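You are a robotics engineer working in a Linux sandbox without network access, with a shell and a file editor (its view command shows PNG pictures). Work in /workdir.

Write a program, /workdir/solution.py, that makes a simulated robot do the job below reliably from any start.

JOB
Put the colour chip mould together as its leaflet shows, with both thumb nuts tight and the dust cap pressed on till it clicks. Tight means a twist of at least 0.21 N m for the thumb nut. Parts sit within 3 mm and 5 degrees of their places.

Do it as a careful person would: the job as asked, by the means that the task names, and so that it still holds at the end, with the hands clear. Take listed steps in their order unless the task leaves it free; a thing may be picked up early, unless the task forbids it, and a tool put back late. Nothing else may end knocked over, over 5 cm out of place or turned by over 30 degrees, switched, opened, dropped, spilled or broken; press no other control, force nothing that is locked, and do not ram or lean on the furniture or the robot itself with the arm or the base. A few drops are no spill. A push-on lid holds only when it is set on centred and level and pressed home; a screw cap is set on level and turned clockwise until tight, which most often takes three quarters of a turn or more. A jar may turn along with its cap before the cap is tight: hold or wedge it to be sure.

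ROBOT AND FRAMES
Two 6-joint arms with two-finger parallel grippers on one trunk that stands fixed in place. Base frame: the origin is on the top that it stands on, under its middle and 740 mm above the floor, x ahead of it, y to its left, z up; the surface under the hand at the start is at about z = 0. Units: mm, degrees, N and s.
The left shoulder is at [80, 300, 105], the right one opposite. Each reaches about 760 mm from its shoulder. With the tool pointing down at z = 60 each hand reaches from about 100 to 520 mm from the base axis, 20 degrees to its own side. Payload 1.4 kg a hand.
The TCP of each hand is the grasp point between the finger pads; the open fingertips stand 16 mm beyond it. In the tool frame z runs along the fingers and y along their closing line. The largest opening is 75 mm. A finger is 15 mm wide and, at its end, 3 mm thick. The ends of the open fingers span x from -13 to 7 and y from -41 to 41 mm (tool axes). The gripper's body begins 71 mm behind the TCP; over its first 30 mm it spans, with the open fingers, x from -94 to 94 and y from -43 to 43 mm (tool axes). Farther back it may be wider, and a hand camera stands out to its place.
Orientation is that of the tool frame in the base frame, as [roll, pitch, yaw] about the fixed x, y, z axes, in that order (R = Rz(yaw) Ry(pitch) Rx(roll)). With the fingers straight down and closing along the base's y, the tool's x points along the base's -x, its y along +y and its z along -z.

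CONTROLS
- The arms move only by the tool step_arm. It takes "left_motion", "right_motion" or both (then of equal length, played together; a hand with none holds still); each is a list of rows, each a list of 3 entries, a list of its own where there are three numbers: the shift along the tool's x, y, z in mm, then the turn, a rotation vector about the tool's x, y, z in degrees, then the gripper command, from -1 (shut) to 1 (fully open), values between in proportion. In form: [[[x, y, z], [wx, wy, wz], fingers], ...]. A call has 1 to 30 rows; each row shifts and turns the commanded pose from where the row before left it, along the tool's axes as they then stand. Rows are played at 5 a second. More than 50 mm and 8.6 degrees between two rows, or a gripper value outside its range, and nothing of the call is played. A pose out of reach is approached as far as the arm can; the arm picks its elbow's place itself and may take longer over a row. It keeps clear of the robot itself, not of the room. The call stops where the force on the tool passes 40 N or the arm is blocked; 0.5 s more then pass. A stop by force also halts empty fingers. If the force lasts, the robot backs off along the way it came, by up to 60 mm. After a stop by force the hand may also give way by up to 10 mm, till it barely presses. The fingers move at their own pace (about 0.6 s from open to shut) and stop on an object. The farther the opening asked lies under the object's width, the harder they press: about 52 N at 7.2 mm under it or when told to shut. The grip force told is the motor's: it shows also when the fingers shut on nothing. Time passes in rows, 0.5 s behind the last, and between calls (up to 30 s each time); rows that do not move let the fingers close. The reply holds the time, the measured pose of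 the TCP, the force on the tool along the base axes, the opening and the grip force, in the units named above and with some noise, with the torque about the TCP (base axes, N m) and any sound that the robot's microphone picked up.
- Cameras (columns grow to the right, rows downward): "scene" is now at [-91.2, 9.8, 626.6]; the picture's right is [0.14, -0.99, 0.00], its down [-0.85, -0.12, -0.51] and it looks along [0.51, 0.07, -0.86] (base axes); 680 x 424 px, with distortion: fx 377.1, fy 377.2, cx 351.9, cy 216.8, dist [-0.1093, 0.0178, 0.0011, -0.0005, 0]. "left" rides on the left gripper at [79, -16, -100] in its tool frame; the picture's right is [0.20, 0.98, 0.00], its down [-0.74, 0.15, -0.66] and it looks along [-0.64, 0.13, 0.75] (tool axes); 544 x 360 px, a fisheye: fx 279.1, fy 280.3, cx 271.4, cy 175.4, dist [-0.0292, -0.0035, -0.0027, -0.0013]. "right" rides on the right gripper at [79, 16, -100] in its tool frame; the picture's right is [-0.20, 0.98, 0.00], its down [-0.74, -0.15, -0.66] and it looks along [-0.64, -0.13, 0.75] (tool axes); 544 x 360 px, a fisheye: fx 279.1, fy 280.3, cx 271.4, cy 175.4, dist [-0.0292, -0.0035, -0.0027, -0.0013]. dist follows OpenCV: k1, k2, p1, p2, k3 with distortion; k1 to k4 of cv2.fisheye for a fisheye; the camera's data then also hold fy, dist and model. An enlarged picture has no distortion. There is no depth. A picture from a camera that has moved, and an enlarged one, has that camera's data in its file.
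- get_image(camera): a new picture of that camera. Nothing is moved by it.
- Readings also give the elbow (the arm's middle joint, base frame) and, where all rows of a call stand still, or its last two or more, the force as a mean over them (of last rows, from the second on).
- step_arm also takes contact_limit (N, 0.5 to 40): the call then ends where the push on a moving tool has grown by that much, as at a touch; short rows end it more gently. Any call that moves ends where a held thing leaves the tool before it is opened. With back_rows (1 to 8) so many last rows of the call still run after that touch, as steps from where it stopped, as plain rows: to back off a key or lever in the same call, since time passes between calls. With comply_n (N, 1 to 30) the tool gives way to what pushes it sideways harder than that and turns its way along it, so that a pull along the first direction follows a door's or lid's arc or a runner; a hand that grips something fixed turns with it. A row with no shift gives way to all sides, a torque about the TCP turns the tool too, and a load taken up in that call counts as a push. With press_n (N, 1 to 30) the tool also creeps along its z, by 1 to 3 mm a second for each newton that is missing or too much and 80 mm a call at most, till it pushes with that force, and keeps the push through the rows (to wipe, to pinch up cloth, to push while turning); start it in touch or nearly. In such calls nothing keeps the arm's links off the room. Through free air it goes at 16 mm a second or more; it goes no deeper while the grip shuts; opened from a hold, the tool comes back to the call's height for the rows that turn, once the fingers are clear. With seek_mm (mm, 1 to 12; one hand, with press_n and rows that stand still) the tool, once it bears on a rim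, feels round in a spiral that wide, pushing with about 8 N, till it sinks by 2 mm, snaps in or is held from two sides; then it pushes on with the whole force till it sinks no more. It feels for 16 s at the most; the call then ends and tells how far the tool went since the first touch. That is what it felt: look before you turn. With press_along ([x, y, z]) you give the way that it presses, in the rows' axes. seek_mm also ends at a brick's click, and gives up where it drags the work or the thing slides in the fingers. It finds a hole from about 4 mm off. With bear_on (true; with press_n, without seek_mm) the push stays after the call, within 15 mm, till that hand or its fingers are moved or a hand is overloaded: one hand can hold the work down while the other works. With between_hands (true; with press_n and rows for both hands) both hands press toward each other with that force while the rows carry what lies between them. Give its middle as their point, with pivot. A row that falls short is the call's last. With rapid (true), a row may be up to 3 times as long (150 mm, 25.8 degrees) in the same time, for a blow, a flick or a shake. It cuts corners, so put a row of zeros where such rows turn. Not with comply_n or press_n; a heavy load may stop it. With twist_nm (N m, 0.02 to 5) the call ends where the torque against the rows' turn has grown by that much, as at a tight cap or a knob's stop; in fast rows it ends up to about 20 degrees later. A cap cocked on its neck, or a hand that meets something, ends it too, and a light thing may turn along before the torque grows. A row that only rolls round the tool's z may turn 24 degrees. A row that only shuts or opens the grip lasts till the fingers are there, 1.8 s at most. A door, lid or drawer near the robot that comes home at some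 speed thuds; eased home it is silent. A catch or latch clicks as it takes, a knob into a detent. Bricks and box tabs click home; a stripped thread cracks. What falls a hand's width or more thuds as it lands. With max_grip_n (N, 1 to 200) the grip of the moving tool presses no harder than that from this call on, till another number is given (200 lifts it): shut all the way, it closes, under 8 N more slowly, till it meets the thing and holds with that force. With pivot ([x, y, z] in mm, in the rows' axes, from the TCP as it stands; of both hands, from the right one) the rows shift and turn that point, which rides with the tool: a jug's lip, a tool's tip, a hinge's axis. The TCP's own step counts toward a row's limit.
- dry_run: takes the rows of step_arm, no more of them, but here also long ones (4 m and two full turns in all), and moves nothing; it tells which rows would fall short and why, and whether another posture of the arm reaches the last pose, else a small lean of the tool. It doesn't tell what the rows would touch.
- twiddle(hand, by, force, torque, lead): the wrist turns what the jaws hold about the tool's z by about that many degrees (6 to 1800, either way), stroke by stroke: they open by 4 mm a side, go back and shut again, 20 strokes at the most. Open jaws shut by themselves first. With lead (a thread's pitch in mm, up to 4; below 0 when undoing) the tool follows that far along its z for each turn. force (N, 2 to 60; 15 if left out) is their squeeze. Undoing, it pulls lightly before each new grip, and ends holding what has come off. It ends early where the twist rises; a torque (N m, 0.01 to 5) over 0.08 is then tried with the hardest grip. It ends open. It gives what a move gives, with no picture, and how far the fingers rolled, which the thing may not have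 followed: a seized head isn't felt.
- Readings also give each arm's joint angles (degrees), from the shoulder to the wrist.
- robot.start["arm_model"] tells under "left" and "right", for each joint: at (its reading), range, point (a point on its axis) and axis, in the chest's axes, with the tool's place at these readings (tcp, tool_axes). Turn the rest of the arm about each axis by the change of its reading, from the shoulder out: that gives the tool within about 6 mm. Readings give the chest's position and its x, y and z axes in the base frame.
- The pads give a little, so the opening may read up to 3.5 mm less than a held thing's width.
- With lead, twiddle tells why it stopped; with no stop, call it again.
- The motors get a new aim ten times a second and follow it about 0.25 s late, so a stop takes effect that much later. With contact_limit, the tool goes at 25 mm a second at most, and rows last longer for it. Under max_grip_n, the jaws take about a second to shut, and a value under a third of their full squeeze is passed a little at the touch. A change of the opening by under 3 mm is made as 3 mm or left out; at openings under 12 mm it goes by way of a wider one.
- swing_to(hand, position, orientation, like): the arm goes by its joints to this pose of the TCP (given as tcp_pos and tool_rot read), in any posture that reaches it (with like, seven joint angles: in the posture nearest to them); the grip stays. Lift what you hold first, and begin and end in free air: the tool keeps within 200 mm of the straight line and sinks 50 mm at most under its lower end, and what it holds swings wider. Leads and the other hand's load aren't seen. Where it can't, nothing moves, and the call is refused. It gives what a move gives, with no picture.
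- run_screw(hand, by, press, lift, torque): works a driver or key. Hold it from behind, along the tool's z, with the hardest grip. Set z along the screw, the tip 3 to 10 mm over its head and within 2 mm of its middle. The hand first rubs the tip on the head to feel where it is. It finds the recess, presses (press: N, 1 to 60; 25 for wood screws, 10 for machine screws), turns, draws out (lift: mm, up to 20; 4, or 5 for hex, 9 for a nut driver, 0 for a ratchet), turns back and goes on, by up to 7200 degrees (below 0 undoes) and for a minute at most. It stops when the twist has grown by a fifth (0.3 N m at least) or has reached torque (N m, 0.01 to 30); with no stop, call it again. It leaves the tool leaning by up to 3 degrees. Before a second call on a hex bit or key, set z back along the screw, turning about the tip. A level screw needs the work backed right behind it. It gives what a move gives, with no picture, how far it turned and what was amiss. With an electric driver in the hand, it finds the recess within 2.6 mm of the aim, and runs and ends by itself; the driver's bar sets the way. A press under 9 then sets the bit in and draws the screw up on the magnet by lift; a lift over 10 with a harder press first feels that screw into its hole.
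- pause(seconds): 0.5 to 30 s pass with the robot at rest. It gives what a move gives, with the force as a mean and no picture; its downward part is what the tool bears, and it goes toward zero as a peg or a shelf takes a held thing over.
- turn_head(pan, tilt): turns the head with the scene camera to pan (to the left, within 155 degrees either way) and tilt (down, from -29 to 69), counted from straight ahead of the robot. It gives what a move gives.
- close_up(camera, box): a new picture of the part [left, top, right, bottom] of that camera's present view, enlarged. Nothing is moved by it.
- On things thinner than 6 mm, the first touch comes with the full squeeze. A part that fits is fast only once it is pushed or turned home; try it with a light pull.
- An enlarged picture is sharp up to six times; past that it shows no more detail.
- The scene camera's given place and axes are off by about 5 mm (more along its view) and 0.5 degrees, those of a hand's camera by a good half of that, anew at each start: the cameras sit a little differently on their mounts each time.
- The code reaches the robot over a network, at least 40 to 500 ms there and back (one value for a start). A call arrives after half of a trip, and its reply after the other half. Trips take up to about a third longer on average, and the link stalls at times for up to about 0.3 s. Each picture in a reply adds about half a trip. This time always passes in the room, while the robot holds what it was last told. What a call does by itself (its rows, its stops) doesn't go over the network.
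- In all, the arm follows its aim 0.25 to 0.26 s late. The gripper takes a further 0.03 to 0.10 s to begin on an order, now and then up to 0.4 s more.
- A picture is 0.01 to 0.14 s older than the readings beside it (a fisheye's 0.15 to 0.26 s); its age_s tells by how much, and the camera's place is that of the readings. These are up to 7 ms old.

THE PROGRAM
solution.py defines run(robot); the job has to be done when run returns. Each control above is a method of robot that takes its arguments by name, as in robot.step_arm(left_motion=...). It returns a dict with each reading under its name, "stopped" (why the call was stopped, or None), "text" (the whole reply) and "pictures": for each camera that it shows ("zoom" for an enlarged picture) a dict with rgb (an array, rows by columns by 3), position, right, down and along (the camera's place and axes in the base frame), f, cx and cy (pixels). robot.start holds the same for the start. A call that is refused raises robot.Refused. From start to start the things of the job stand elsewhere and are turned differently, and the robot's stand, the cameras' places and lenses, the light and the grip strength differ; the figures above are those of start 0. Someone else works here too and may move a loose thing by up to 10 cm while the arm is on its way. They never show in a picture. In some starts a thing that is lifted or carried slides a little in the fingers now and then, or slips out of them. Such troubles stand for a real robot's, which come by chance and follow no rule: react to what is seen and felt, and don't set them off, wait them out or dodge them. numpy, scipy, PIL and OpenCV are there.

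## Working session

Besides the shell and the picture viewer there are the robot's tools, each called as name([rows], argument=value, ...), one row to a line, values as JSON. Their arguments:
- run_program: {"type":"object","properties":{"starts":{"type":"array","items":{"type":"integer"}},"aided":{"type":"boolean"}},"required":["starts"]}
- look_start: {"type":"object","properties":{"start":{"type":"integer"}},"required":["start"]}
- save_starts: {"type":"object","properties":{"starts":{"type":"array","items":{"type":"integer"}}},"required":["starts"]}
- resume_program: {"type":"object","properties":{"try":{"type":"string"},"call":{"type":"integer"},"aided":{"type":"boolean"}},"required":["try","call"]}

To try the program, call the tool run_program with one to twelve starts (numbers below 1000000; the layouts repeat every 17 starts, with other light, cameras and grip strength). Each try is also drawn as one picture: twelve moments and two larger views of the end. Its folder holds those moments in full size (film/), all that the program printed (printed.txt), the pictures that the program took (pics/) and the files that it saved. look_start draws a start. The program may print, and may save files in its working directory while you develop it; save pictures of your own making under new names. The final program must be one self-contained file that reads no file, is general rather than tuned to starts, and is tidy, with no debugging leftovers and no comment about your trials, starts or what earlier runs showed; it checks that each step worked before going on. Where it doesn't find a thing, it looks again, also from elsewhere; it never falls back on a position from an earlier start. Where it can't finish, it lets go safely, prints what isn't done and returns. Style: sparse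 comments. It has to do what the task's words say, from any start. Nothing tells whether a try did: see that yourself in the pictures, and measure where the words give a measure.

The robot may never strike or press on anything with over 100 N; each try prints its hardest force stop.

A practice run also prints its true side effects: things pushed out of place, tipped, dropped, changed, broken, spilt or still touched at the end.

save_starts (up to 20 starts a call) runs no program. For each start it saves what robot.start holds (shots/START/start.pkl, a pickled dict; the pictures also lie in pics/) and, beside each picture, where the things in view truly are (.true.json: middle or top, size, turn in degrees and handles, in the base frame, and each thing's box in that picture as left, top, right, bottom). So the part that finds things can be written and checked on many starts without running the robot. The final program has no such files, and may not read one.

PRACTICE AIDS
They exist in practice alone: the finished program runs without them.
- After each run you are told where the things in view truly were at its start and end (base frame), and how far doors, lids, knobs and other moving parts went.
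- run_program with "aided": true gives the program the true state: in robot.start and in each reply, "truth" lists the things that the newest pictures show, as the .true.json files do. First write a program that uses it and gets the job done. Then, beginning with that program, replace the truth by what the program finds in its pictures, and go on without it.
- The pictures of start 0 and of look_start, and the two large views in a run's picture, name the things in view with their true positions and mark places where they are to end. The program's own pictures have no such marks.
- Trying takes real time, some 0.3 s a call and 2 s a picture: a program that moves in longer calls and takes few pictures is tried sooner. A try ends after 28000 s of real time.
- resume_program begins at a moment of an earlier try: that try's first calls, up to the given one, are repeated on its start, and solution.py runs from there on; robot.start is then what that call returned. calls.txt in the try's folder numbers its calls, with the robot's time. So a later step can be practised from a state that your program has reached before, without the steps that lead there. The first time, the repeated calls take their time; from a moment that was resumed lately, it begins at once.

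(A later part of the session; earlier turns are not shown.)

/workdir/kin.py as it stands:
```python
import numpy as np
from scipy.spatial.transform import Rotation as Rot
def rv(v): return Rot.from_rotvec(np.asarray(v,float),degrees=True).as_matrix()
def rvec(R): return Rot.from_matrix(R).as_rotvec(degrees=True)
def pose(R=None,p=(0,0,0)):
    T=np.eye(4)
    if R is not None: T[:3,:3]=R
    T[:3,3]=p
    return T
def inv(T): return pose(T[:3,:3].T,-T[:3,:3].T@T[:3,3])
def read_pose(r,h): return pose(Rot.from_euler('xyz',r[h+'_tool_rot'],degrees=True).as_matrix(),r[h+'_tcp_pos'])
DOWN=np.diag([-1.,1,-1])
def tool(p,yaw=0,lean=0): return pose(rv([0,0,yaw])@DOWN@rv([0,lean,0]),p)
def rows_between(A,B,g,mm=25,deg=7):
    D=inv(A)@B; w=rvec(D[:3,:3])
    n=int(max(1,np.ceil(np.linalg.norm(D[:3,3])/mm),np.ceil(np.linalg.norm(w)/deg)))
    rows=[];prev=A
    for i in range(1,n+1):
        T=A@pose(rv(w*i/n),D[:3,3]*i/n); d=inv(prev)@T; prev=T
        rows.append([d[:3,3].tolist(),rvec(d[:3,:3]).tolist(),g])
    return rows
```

View /workdir/v/g.png

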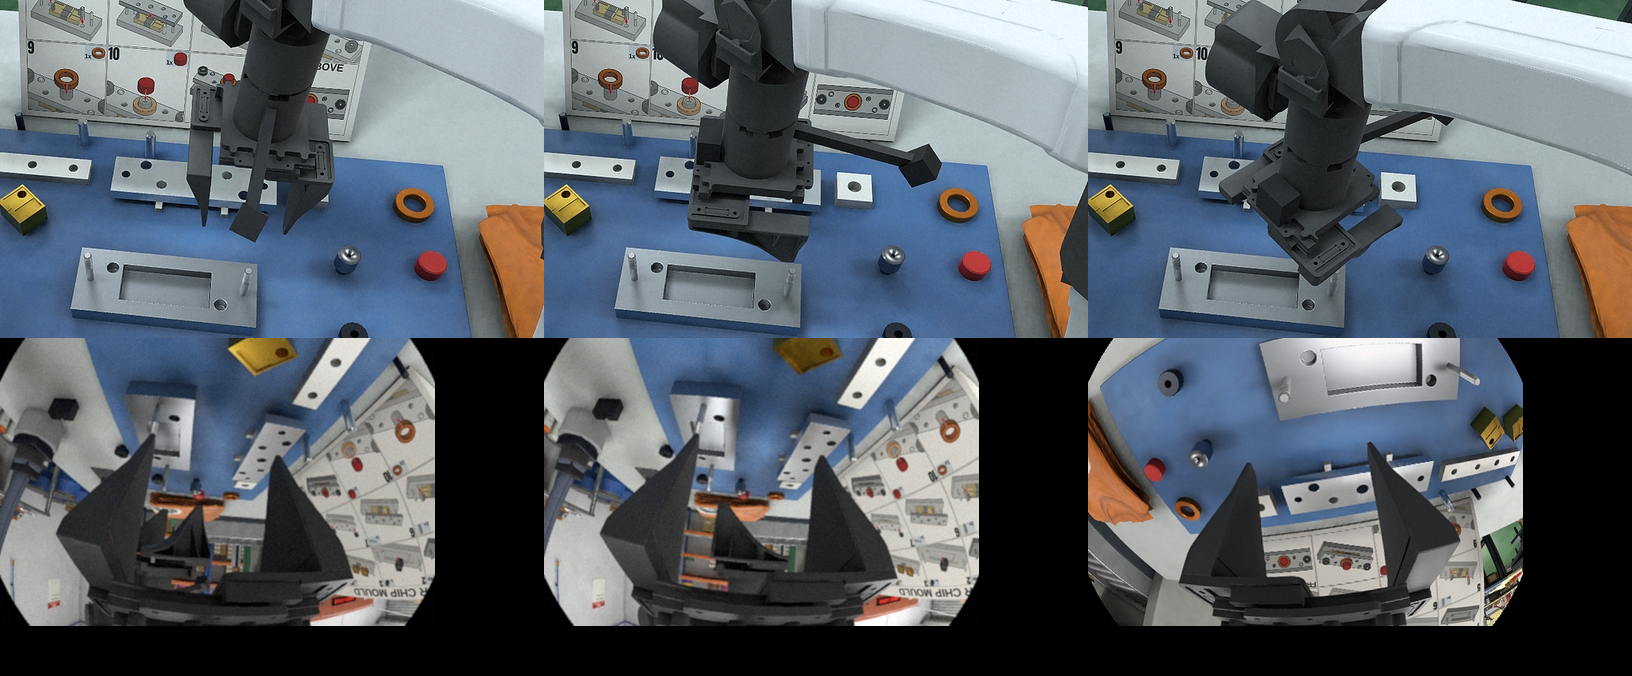

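```bash
cd /workdir; cat >> kin.py <<'EOF'
class Chain:
    def __init__(s,model,chest):
        k=[0,1,3,4,5,6]
        s.at=np.array(model['at'])[k]; s.range=np.array(model['range'])[k]
        s.point=np.array(model['point'])[k]+chest; s.axis=np.array(model['axis'])[k]
        s.axis/=np.linalg.norm(s.axis,axis=1)[:,None]
        s.home=pose(Rot.from_matrix(np.array(model['tool_axes']).T).as_matrix(),np.array(model['tcp'])+chest)
        W=s.point[5]+s.axis[5]*((s.point[4]-s.point[5])@s.axis[5])
        s.wrist=s.home[:3,:3].T@(W-s.home[:3,3])
        s.L=np.linalg.norm([s.point[2]-s.point[1],s.point[3]-s.point[2],W-s.point[3]],axis=1)
        s.r0=np.linalg.norm((s.point[1]-s.point[0])[:2])
        a0=s.angles(s.home)
        s.sign=np.array([np.sign((s.angles(s.fk(s.at+np.eye(6)[i]))-a0)[i]) for i in range(6)])
        s.zero=s.at-s.sign*a0
    def fk(s,q):
        T=np.eye(4)
        for p,a,d in zip(s.point,s.axis,q-s.at):
            R=rv(a*d); T=T@pose(R,p-R@p)
        return T@s.home
    def angles(s,T):
        W=T[:3,3]+T[:3,:3]@s.wrist; b=s.point[0]
        a1=np.arctan2(W[1]-b[1],W[0]-b[0]); e=np.array([np.cos(a1),np.sin(a1),0]); n=np.array([-e[1],e[0],0])
        z=T[:3,2]; a5=np.arcsin(np.clip(z@n,-1,1)); psi=np.arctan2(z@e,z[2])%(2*np.pi)
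        r=(W-b)@e-s.r0-s.L[2]*np.sin(psi); h=W[2]-s.point[1][2]-s.L[2]*np.cos(psi)
        c=(r*r+h*h-s.L[0]**2-s.L[1]**2)/(2*s.L[0]*s.L[1])
        g=np.arccos(c) if abs(c)<1 else (-(c-1) if c>0 else np.pi)
        a2=np.arctan2(r,h)-np.arctan2(s.L[1]*np.sin(g),s.L[0]+s.L[1]*np.cos(g))
        u=e*np.cos(psi)-np.array([0,0,np.sin(psi)])
        a6=np.arctan2(np.cross(u,T[:3,0])@z,u@T[:3,0])
        return np.degrees([a1,a2,g,psi-a2-g,a5,a6])
    def ik(s,T): return s.zero+s.sign*s.angles(T)
    def margin(s,T):
        q=s.ik(T); lo=s.range[:,0].copy(); lo[2]=s.zero[2]+10
        return min((q-lo).min(),(s.range[:,1]-q).min())
def cam_pose(p): return pose(Rot.from_matrix(np.column_stack([p['right'],p['down'],p['along']])).as_matrix(),p['position'])
def project(p,X):
    X=np.atleast_2d(X); x=X[:,:2]/X[:,2:]; r=np.linalg.norm(x,axis=1,keepdims=True)+1e-9; d=p.get('dist')
    if p.get('model')=='fisheye':
        t=np.arctan(r); x=x/r*t*(1+d[0]*t**2+d[1]*t**4+d[2]*t**6+d[3]*t**8)
    elif d is not None: x=x*(1+d[0]*r**2+d[1]*r**4)
    return x*[p['f'],p.get('fy',p['f'])]+[p['cx'],p['cy']]
def apply(T,X): return np.asarray(X,float)@T[:3,:3].T+T[:3,3]
EOF
cat > t.py <<'EOF'
from kin import *
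import pickle
d=pickle.load(open('shots/0/start.pkl','rb'))
for h in('left','right'):
    c=Chain(d['arm_model'][h],np.array(d['chest position']))
    print(c.wrist,c.L,c.r0,c.sign,c.zero)
    for q in ([20,30,60,50,70,-60],[-40,-10,120,20,130,100]):
        print(c.ik(c.fk(np.array(q,float))).round(2))
    print((inv(read_pose(d,h))@cam_pose(d['pictures'][h])).round(3))
print(c.ik(tool([280,-60,120],135)))
for s in range(0,17,3):
    d=pickle.load(open(f'shots/{s}/start.pkl','rb'))
    for h in('left','right'):
        p=d['pictures'][h];M=inv(read_pose(d,h))@cam_pose(p)
        print(s,h,M[:3,3].round(1),M[:3,2].round(3),p['f'],p['cx'],p['cy'],p['rgb'].shape,d['pictures']['scene']['f'],d['pictures']['scene']['position'])
EOF
python3 t.py
cat > exp2.py <<'EOF'
import pickle
def run(robot):
    S=robot.start
    cmd={h:read_pose(S,h) for h in('left','right')}
    home=dict(cmd)
    ch={h:Chain(S['arm_model'][h],np.array(S['chest position'])) for h in cmd}
    mount={h:inv(cmd[h])@cam_pose(S['pictures'][h]) for h in cmd}
    log=[]; last={}
    def go(h,T,g=1,**k):
        qa,qb=ch[h].ik(cmd[h]),ch[h].ik(T); n=int(max(np.abs(qb-qa).max()/5,np.linalg.norm(T[:3,3]-cmd[h][:3,3])/25))+1
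        rows=[]
        for i in range(1,n+1):
            B=ch[h].fk(qa+(qb-qa)*i/n); B[2,3]=max(B[2,3],cmd[h][2,3]*0+min(T[2,3],100)) if i<n else B[2,3]
            rows+=rows_between(cmd[h],B,g,45,8); cmd[h]=B
        rows.append([[0,0,0],[0,0,0],g])
        for i in range(0,len(rows),30):
            r=robot.step_arm(**{h+'_motion':rows[i:i+30]},**k)
            if r['stopped']: print(r['stopped'])
        last[h]=r
        return r
    def zoom(h,P,w,tag):
        r=last[h]
        u,v=project(S['pictures'][h],apply(inv(read_pose(r,h)@mount[h]),P))[0]
        u=np.clip(u,w,544-w);v=np.clip(v,w*.66,360-w*.66)
        z=robot.close_up(camera=h,box=[int(u-w),int(v-w*.66),int(u+w),int(v+w*.66)])
        log.append(dict(tag=tag,h=h,r={k:v for k,v in r.items() if k!='pictures'},pic=z['pictures']['zoom'],P=P))
    def view(h,P,yaw,dist,w,tag,lean=0,g=1):
        T=tool([0,0,0],yaw,lean); c=T@mount[h]
        dirn=T[:3,:3]@np.array([-.42,0,.9])
        T[:3,3]=np.array(P)-dirn*dist-c[:3,3]
        if ch[h].margin(T)<0: print('skip',tag,yaw,ch[h].ik(T).round()); return
        go(h,T,g); zoom(h,P,w,tag)
    th=S['truth']; 
    def at(n,i=0): return [t['centre'] for t in th if t['name']==n][i]
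    for h,ys in(('right',(0,45,90,135,-30)),('left',(0,-45,-90,-135,30))):
        for y in ys: view(h,[245,15,28],y,215,140,'bolster')
        if h=='right':
            for y in (0,60): view(h,[390,-5,30],y,215,140,'plate',lean=-10)
            for n,i in(('sprue bush',0),('locating ring',0),('dust cap',0),('thumb nut',1)):
                for y,l in((0,0),(60,-25)): view(h,at(n,i),y,180,65,n,lean=l)
        else:
            for n,i in(('cavity insert',0),('guide pin',1),('core pin',0),('runner block',0)):
                for y,l in((0,0),(-60,-20)): view(h,at(n,i),y if n!='runner block' else y-60,185,65,n,lean=l)
        go(h,home[h])
    go('right',tool([280,-60,150],0,0))
    go('left',tool([280,120,130],-90,-45))
    zoom('left',[300,-60,200],90,'grip')
    go('right',tool([280,-60,150],0,0),-1)
    zoom('left',[300,-60,200],90,'grip')
    zoom('right',[280,-60,150],90,'own')
    go('right',tool([280,-60,150],90,0),1)
    zoom('left',[280,-60,200],90,'grip')
    pickle.dump(dict(log=log,start=S),open('log.pkl','wb'))
EOF
cat kin.py exp2.py > solution.py
```

```text
[-4.40655347e+01 -1.88760521e-02 -1.66355478e+02] [264.0714676  252.25007433  74.02494757] 20.00099997500125 [-1.  1.  1.  1.  1. -1.] [-1.25189599e-04  2.04197871e-03  1.37592085e+01 -1.37672333e+01
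  8.99980201e+01 -3.81435846e-03]
[ 20.  30.  60.  50.  70. -60.]
[-40.   -10.01 120.    20.01 130.   100.  ]
[[  0.204  -0.739  -0.642  78.923]
 [  0.979   0.154   0.134 -16.684]
 [ -0.     -0.656   0.755 -99.222]
 [  0.      0.      0.      1.   ]]
[-4.39918825e+01  8.77759867e-03 -1.66314558e+02] [264.08235458 252.23274966  74.02560827] 20.00099997500125 [ 1.  1.  1.  1. -1.  1.] [-5.25687363e-03  1.45039075e-02  1.37276496e+01 -1.37413102e+01
  8.99993680e+01 -4.99214553e-03]
[ 20.    30.    60.01  49.99  70.01 -60.  ]
[-40.    -9.99 120.    19.99 130.   100.  ]
[[-2.01000e-01 -7.39000e-01 -6.43000e-01  7.83990e+01]
 [ 9.80000e-01 -1.51000e-01 -1.33000e-01  1.51960e+01]
 [ 1.00000e-03 -6.57000e-01  7.54000e-01 -1.00327e+02]
 [ 0.00000e+00  0.00000e+00  0.00000e+00  1.00000e+00]]
[ 55.12825974  12.74380947  91.46437097  75.7926629   89.99936797
 -79.87147553]
0 left [ 78.9 -16.7 -99.2] [-0.642  0.134  0.755] 279.1 271.4 175.4 (360, 544, 3) 377.1 [-91.2   9.8 626.6]
0 right [  78.4   15.2 -100.3] [-0.643 -0.133  0.754] 279.1 271.4 175.4 (360, 544, 3) 377.1 [-91.2   9.8 626.6]
3 left [ 78.5 -16.7 -98.9] [-0.643  0.133  0.754] 279.1 271.4 175.4 (360, 544, 3) 332.3 [-83.9 -13.1 635.5]
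3 right [  77.3   15.7 -100.2] [-0.643 -0.134  0.754] 279.1 271.4 175.4 (360, 544, 3) 332.3 [-83.9 -13.1 635.5]
6 left [ 79.1 -16.9 -99.2] [-0.644  0.132  0.754] 279.1 271.4 175.4 (360, 544, 3) 361.1 [-92.3 -12.1 625.9]
6 right [  79.3   14.9 -100.2] [-0.644 -0.135  0.753] 279.1 271.4 175.4 (360, 544, 3) 361.1 [-92.3 -12.1 625.9]
9 left [ 78.3 -15.9 -99. ] [-0.643  0.134  0.754] 279.1 271.4 175.4 (360, 544, 3) 359.0 [-86.4 -25.8 636.7]
9 right [  77.7   17.3 -100.3] [-0.644 -0.132  0.754] 279.1 271.4 175.4 (360, 544, 3) 359.0 [-86.4 -25.8 636.7]
12 left [ 79.2 -16.5 -98.9] [-0.644  0.134  0.753] 279.1 271.4 175.4 (360, 544, 3) 330.8 [-86.1  19.7 634.7]
12 right [  78.7   14.9 -100.3] [-0.643 -0.133  0.754] 279.1 271.4 175.4 (360, 544, 3) 330.8 [-86.1  19.7 634.7]
15 left [ 78.3 -16.8 -99. ] [-0.643  0.133  0.754] 279.1 271.4 175.4 (360, 544, 3) 324.5 [-82.8  -6.8 635.9]
15 right [  77.5   15.9 -100.1] [-0.643 -0.134  0.754] 279.1 271.4 175.4 (360, 544, 3) 324.5 [-82.8  -6.8 635.9]
```

run_program(starts=[5], aided=true)

```text
start 5: the program ran to its end; ended at 125 s after 67 calls; force stops 0; side effects: none; picture: runs/005_start5/film.png
truly, at the start (base frame, mm): mould bolster middle [245.0, 15.0, 42.0], turned -90.0 degrees; cavity insert middle [325.0, 260.0, 21.0], turned 32.0 degrees; guide pin middle [438.0, 51.0, 29.0], turned -82.0 degrees; core pin middle [457.0, 313.0, 23.0], turned 85.0 degrees; cavity insert middle [331.0, 187.0, 21.0], turned -41.0 degrees; guide pin middle [450.0, 135.0, 29.0], turned -58.0 degrees; core pin middle [471.0, 221.0, 15.0], turned 32.0 degrees; runner block middle [89.0, 58.0, 13.0], turned -96.0 degrees; top plate middle [390.0, -5.0, 23.0], turned -90.0 degrees; sprue bush middle [299.0,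 -175.0, 25.0], turned -95.0 degrees; locating ring middle [394.0, -260.0, 14.0], turned -96.0 degrees; dust cap middle [311.0, -269.0, 16.0], turned -100.0 degrees; thumb nut middle [156.0, -70.0, 10.0], turned -94.0 degrees; thumb nut middle [213.0, -179.0, 17.0], turned -178.0 degrees; orange t-shirt middle [353.0, 464.0, 32.0], its own corners (two of the hem, then the upper outer ends) [[393.0, 417.0, 2.0], [353.0, 481.0, 1.0], [372.0, 575.0, 7.0], [422.0, 495.0, 13.0]], the middle of its top edge [374.0, 584.0, 4.0], 19% lying open; folded orange t-shirt middle [281.0, -428.0, 31.0], turned -89.0 degrees
truly, at the end (base frame, mm): mould bolster middle [208.0, 21.0, 42.0], turned -69.0 degrees; cavity insert middle [325.0, 260.0, 21.0], turned 32.0 degrees; guide pin middle [438.0, 51.0, 29.0], turned -82.0 degrees; core pin middle [457.0, 313.0, 23.0], turned 85.0 degrees; cavity insert middle [331.0, 187.0, 21.0], turned -41.0 degrees; guide pin middle [450.0, 135.0, 29.0], turned -58.0 degrees; runner block middle [89.0, 58.0, 13.0], turned -96.0 degrees; top plate middle [390.0, -5.0, 23.0], turned -90.0 degrees; sprue bush middle [299.0, -175.0, 25.0], turned -95.0 degrees; locating ring middle [394.0, -260.0, 14.0], turned -96.0 degrees; dust cap middle [311.0, -269.0, 16.0], turned -100.0 degrees; thumb nut middle [155.0, -70.0, 10.0], turned -95.0 degrees; thumb nut middle [213.0, -179.0, 17.0], turned -178.0 degrees; blue kit board middle [315.0, 15.0, 12.0], turned -90.0 degrees; mould leaflet middle [590.0, 15.0, 133.0], turned -90.0 degrees; orange t-shirt middle [353.0, 464.0, 32.0], its own corners (two of the hem, then the upper outer ends) [[393.0, 417.0, 2.0], [353.0, 481.0, 1.0], [372.0, 575.0, 7.0], [422.0, 495.0, 13.0]], the middle of its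 top edge [374.0, 584.0, 4.0], 19% lying open
skip guide pin 0 [19. 47. 45. 88. 90. 19.]
```

```bash
cd /workdir; python3 - <<'EOF'
import pickle,numpy as np
from PIL import Image
L=pickle.load(open('runs/005_start5/log.pkl','rb'))['log']
print([(i,l['tag'],round(l['pic']['f'])) for i,l in enumerate(L)])
def mont(idx,out,cols=3):
    W=Image.new('RGB',(544*cols,360*((len(idx)+cols-1)//cols)))
    for k,i in enumerate(idx): W.paste(Image.fromarray(L[i]['pic']['rgb']),((k%cols)*544,(k//cols)*360))
    W.save(out)
mont([i for i,l in enumerate(L) if l['tag'] in('bolster','plate')][:9],'v/c1.png')
mont([i for i,l in enumerate(L) if l['tag'] not in('bolster','plate','grip','own')],'v/c2.png',4)
mont([i for i,l in enumerate(L) if l['tag'] in('grip','own')],'v/c3.png',2)
EOF
```

```text
[(0, 'bolster', 405), (1, 'bolster', 402), (2, 'bolster', 403), (3, 'bolster', 404), (4, 'bolster', 403), (5, 'plate', 406), (6, 'plate', 402), (7, 'sprue bush', 1054), (8, 'sprue bush', 1053), (9, 'locating ring', 1054), (10, 'locating ring', 1056), (11, 'dust cap', 1048), (12, 'dust cap', 1050), (13, 'thumb nut', 1051), (14, 'thumb nut', 1052), (15, 'bolster', 403), (16, 'bolster', 402), (17, 'bolster', 402), (18, 'bolster', 404), (19, 'bolster', 400), (20, 'cavity insert', 1051), (21, 'cavity insert', 1051), (22, 'guide pin', 1047), (23, 'core pin', 1050), (24, 'core pin', 1051), (25, 'runner block', 832), (26, 'runner block', 1049), (27, 'grip', 739), (28, 'grip', 739), (29, 'own', 793), (30, 'grip', 728)]
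```

View /workdir/v/c1.png

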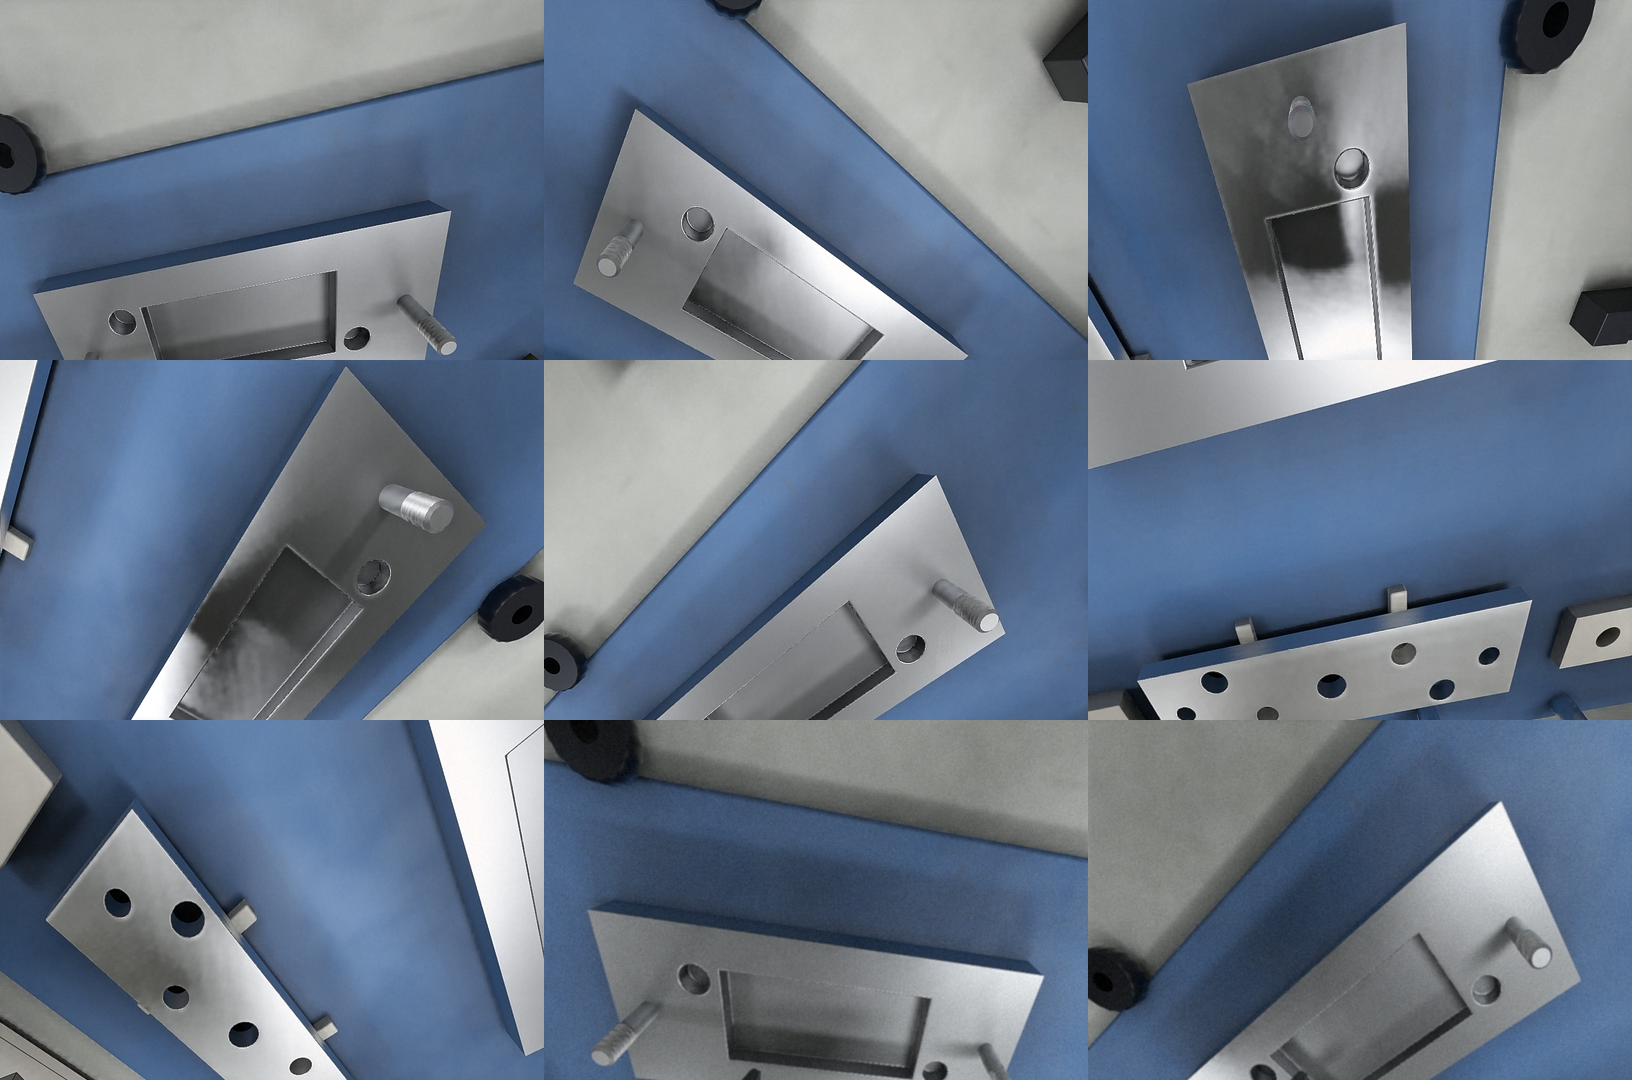

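View /workdir/v/c2.png

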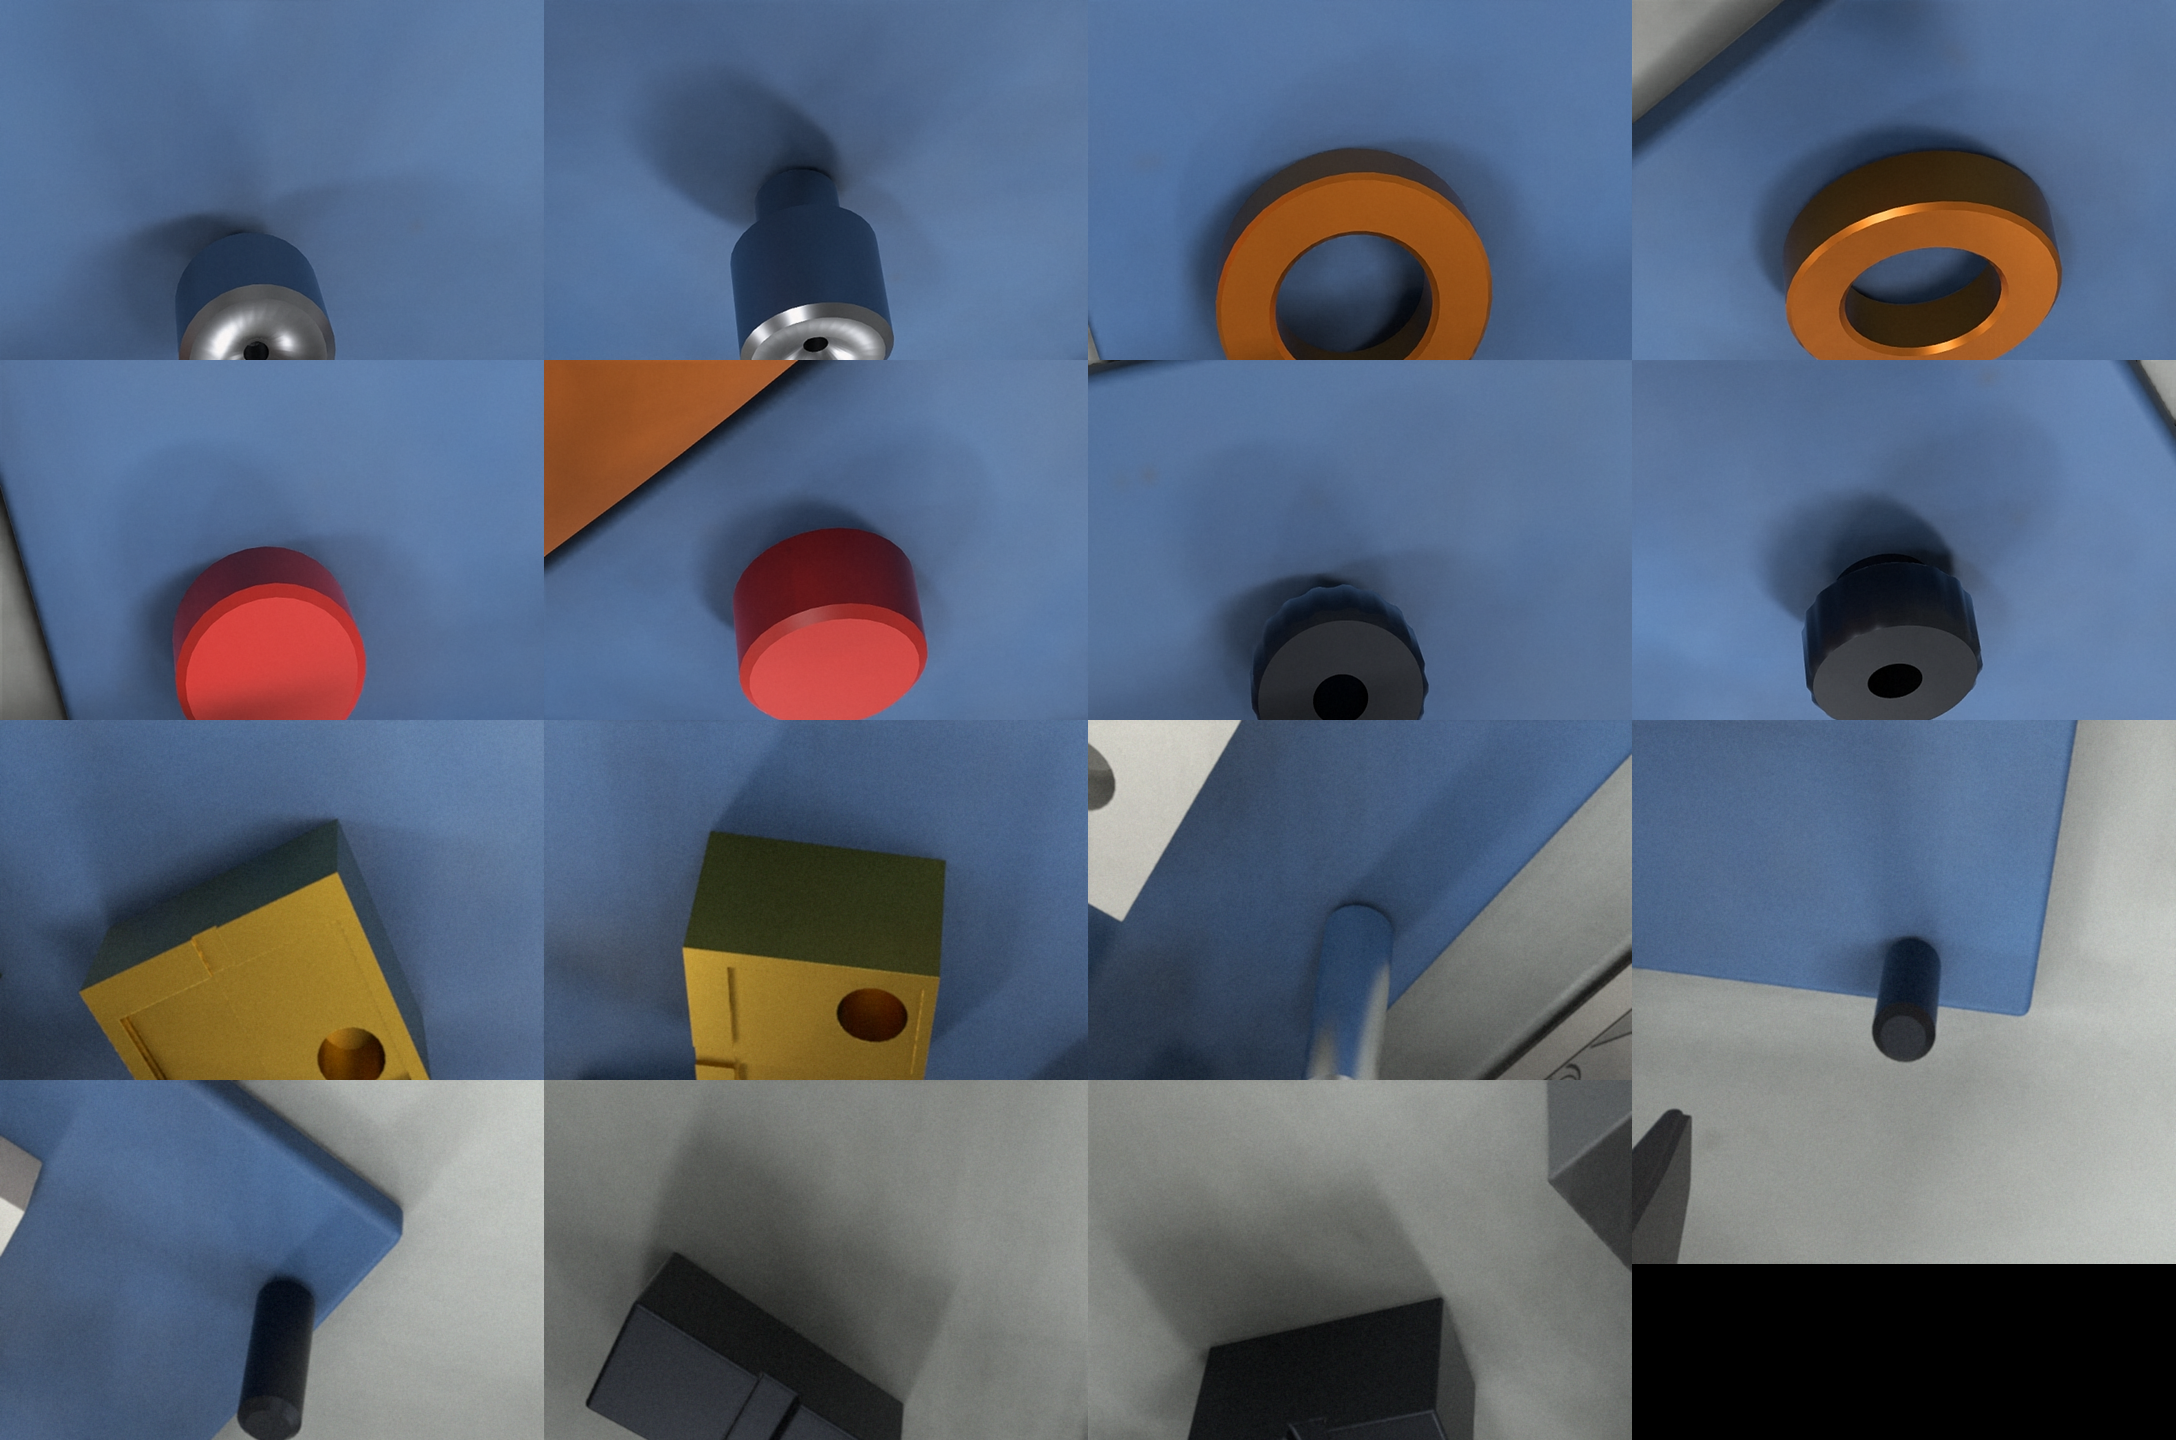

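View /workdir/v/c3.png

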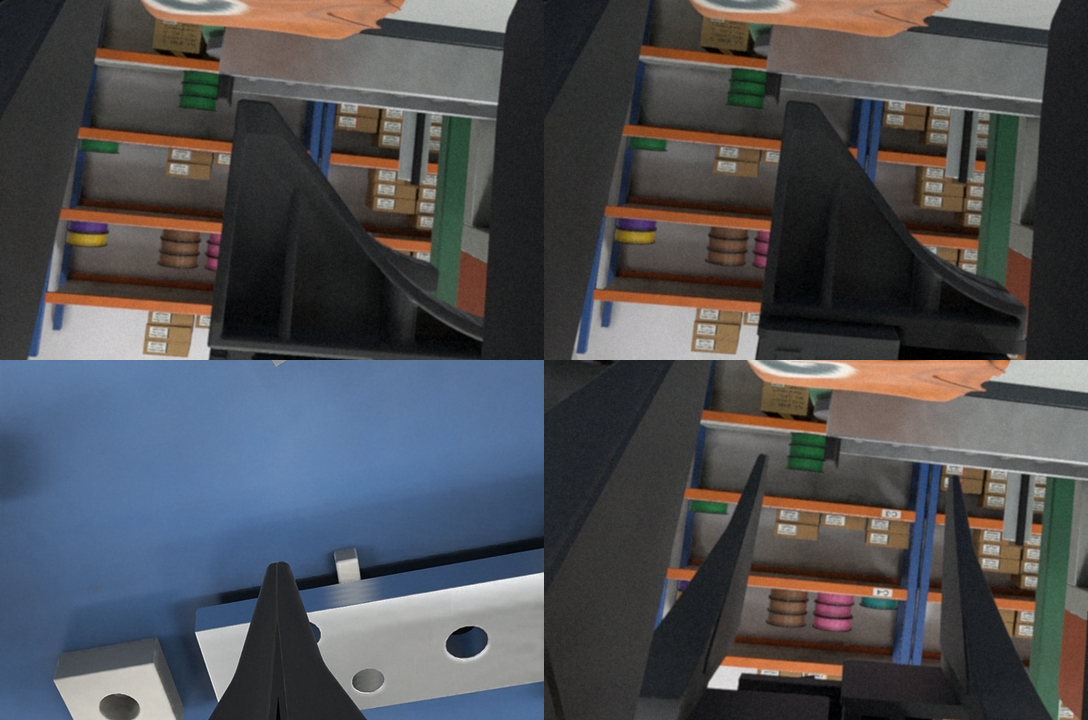

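```bash
cd /workdir; python3 - <<'EOF'
import pickle,numpy as np
L=pickle.load(open('runs/005_start5/log.pkl','rb'))['log']
for i,l in enumerate(L):
    t=[(t['centre'],t['yaw']) for t in l['r'].get('truth',[]) if t['name']=='mould bolster']
    print(i,l['r']['clock'],l['r'][l['h']+'_tcp_pos'],t)
EOF
```

```text
0 3.6 [233.2, -1.7, 120.3] [([245.0, 15.0, 42.0], -90.0)]
1 6.4 [248.5, -5.5, 122.6] [([245.0, 15.0, 42.0], -90.0)]
2 9.2 [261.9, 2.4, 122.9] [([245.0, 15.0, 42.0], -90.0)]
3 11.9 [264.6, 19.0, 119.9] [([245.0, 15.0, 42.0], -90.0)]
4 19.9 [227.5, 5.6, 119.9] [([245.0, 15.0, 42.0], -90.0)]
5 22.7 [359.7, -20.7, 122.1] [([245.0, 15.0, 42.0], -90.0)]
6 26.2 [390.0, -36.5, 122.0] [([245.0, 15.0, 42.0], -90.0)]
7 29.2 [302.6, -191.0, 86.1] [([245.0, 15.0, 42.0], -90.0)]
8 32.7 [301.8, -202.9, 82.6] [([245.0, 15.0, 42.0], -90.0)]
9 35.5 [397.6, -275.0, 75.9] [([245.0, 15.0, 42.0], -90.0)]
10 39.0 [396.0, -287.3, 71.2] [([245.0, 15.0, 42.0], -90.0)]
11 42.8 [316.6, -285.6, 78.3] [([245.0, 15.0, 42.0], -90.0)]
12 46.6 [314.2, -296.6, 74.7] [([245.0, 15.0, 42.0], -90.0)]
13 51.4 [217.6, -195.3, 78.5] [([245.0, 15.0, 42.0], -90.0)]
14 54.7 [215.3, -207.1, 75.3] [([245.0, 15.0, 42.0], -90.0)]
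15 61.9 [234.0, 30.7, 121.1] [([245.0, 15.0, 42.0], -90.0)]
16 64.7 [247.9, 35.4, 123.2] [([245.0, 15.0, 42.0], -90.0)]
17 67.5 [260.8, 27.5, 122.1] [([245.0, 15.0, 42.0], -90.0)]
18 70.2 [265.1, 12.8, 120.7] [([245.0, 15.0, 42.0], -90.0)]
19 78.0 [226.9, 24.4, 119.9] [([245.0, 15.0, 42.0], -90.0)]
20 82.3 [327.6, 274.4, 87.3] [([245.0, 15.0, 42.0], -90.0)]
21 85.9 [327.6, 286.4, 85.0] [([245.0, 15.0, 42.0], -90.0)]
22 88.5 [453.4, 161.6, 93.4] [([245.0, 15.0, 42.0], -90.0)]
23 91.0 [458.9, 326.2, 92.6] [([245.0, 15.0, 42.0], -90.0)]
24 94.6 [460.2, 336.9, 85.3] [([245.0, 15.0, 42.0], -90.0)]
25 99.3 [142.3, 73.8, 81.7] [([210.0, 21.0, 42.0], -70.0)]
26 102.9 [114.0, 67.7, 76.5] [([208.0, 21.0, 42.0], -69.0)]
27 118.7 [280.2, 120.5, 130.1] [([208.0, 21.0, 42.0], -69.0)]
28 118.7 [280.2, 120.5, 130.1] [([208.0, 21.0, 42.0], -69.0)]
29 120.3 [279.4, -60.6, 149.6] [([208.0, 21.0, 42.0], -69.0)]
30 118.7 [280.2, 120.5, 130.1] [([208.0, 21.0, 42.0], -69.0)]
```

```bash
cd /workdir; cat > rect.py <<'EOF'
import json,cv2,numpy as np
from kin import *
def load(f):
    p=json.load(open(f+'.json')); p['rgb']=cv2.imread(f+'.png')[:,:,::-1]; return p
def rectify(p,corners,size,out,k=6,m=8):
    L,Wd=size
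    obj=np.array([[-L/2,Wd/2,0],[L/2,Wd/2,0],[L/2,-Wd/2,0],[-L/2,-Wd/2,0]])
    dst=np.array([[(x+L/2+m)*k,(Wd/2+m-y)*k] for x,y,_ in obj],np.float32)
    H=cv2.getPerspectiveTransform(np.array(corners,np.float32),dst)
    im=cv2.warpPerspective(np.ascontiguousarray(p['rgb']),H,(int((L+2*m)*k),int((Wd+2*m)*k)),flags=cv2.INTER_CUBIC)
    for x in range(-90,91,10):
        u=int((x+L/2+m)*k); cv2.line(im,(u,0),(u,14),(255,255,0),1); cv2.putText(im,str(x),(u-10,28),0,.4,(255,255,0))
    for y in range(-30,31,10):
        v=int((Wd/2+m-y)*k); cv2.line(im,(0,v),(14,v),(255,255,0),1); cv2.putText(im,str(y),(16,v+4),0,.4,(255,255,0))
    K=np.array([[p['f'],0,p['cx']],[0,p['f'],p['cy']],[0,0,1]])
    ok,r,t=cv2.solvePnP(obj,np.array(corners,float),K,None)
    T=cam_pose(p)@pose(cv2.Rodrigues(r)[0],t.ravel()); print(T.round(3))
    return im
a=rectify(load('runs/003_start5/pics/003_zoom'),[(91,120.5),(599,93),(622,279),(78,309.5)],(190,76),'')
b=rectify(load('runs/003_start5/pics/004_zoom'),[(115,151),(573,127.5),(586,227),(111,252)],(190,52),'')
cv2.imwrite('v/r.png',np.vstack([a,b])[:,:,::-1])
EOF
python3 rect.py
```

```text
[[ 4.00000e-03  1.00000e+00  6.00000e-03  2.50153e+02]
 [-1.00000e+00  4.00000e-03  7.00000e-03  1.28730e+01]
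 [ 7.00000e-03 -6.00000e-03  1.00000e+00  3.17340e+01]
 [ 0.00000e+00  0.00000e+00  0.00000e+00  1.00000e+00]]
[[ 2.00000e-03  1.00000e+00 -0.00000e+00  3.95389e+02]
 [-1.00000e+00  2.00000e-03  1.30000e-02 -6.49400e+00]
 [ 1.30000e-02  0.00000e+00  1.00000e+00  3.15440e+01]
 [ 0.00000e+00  0.00000e+00  0.00000e+00  1.00000e+00]]
```

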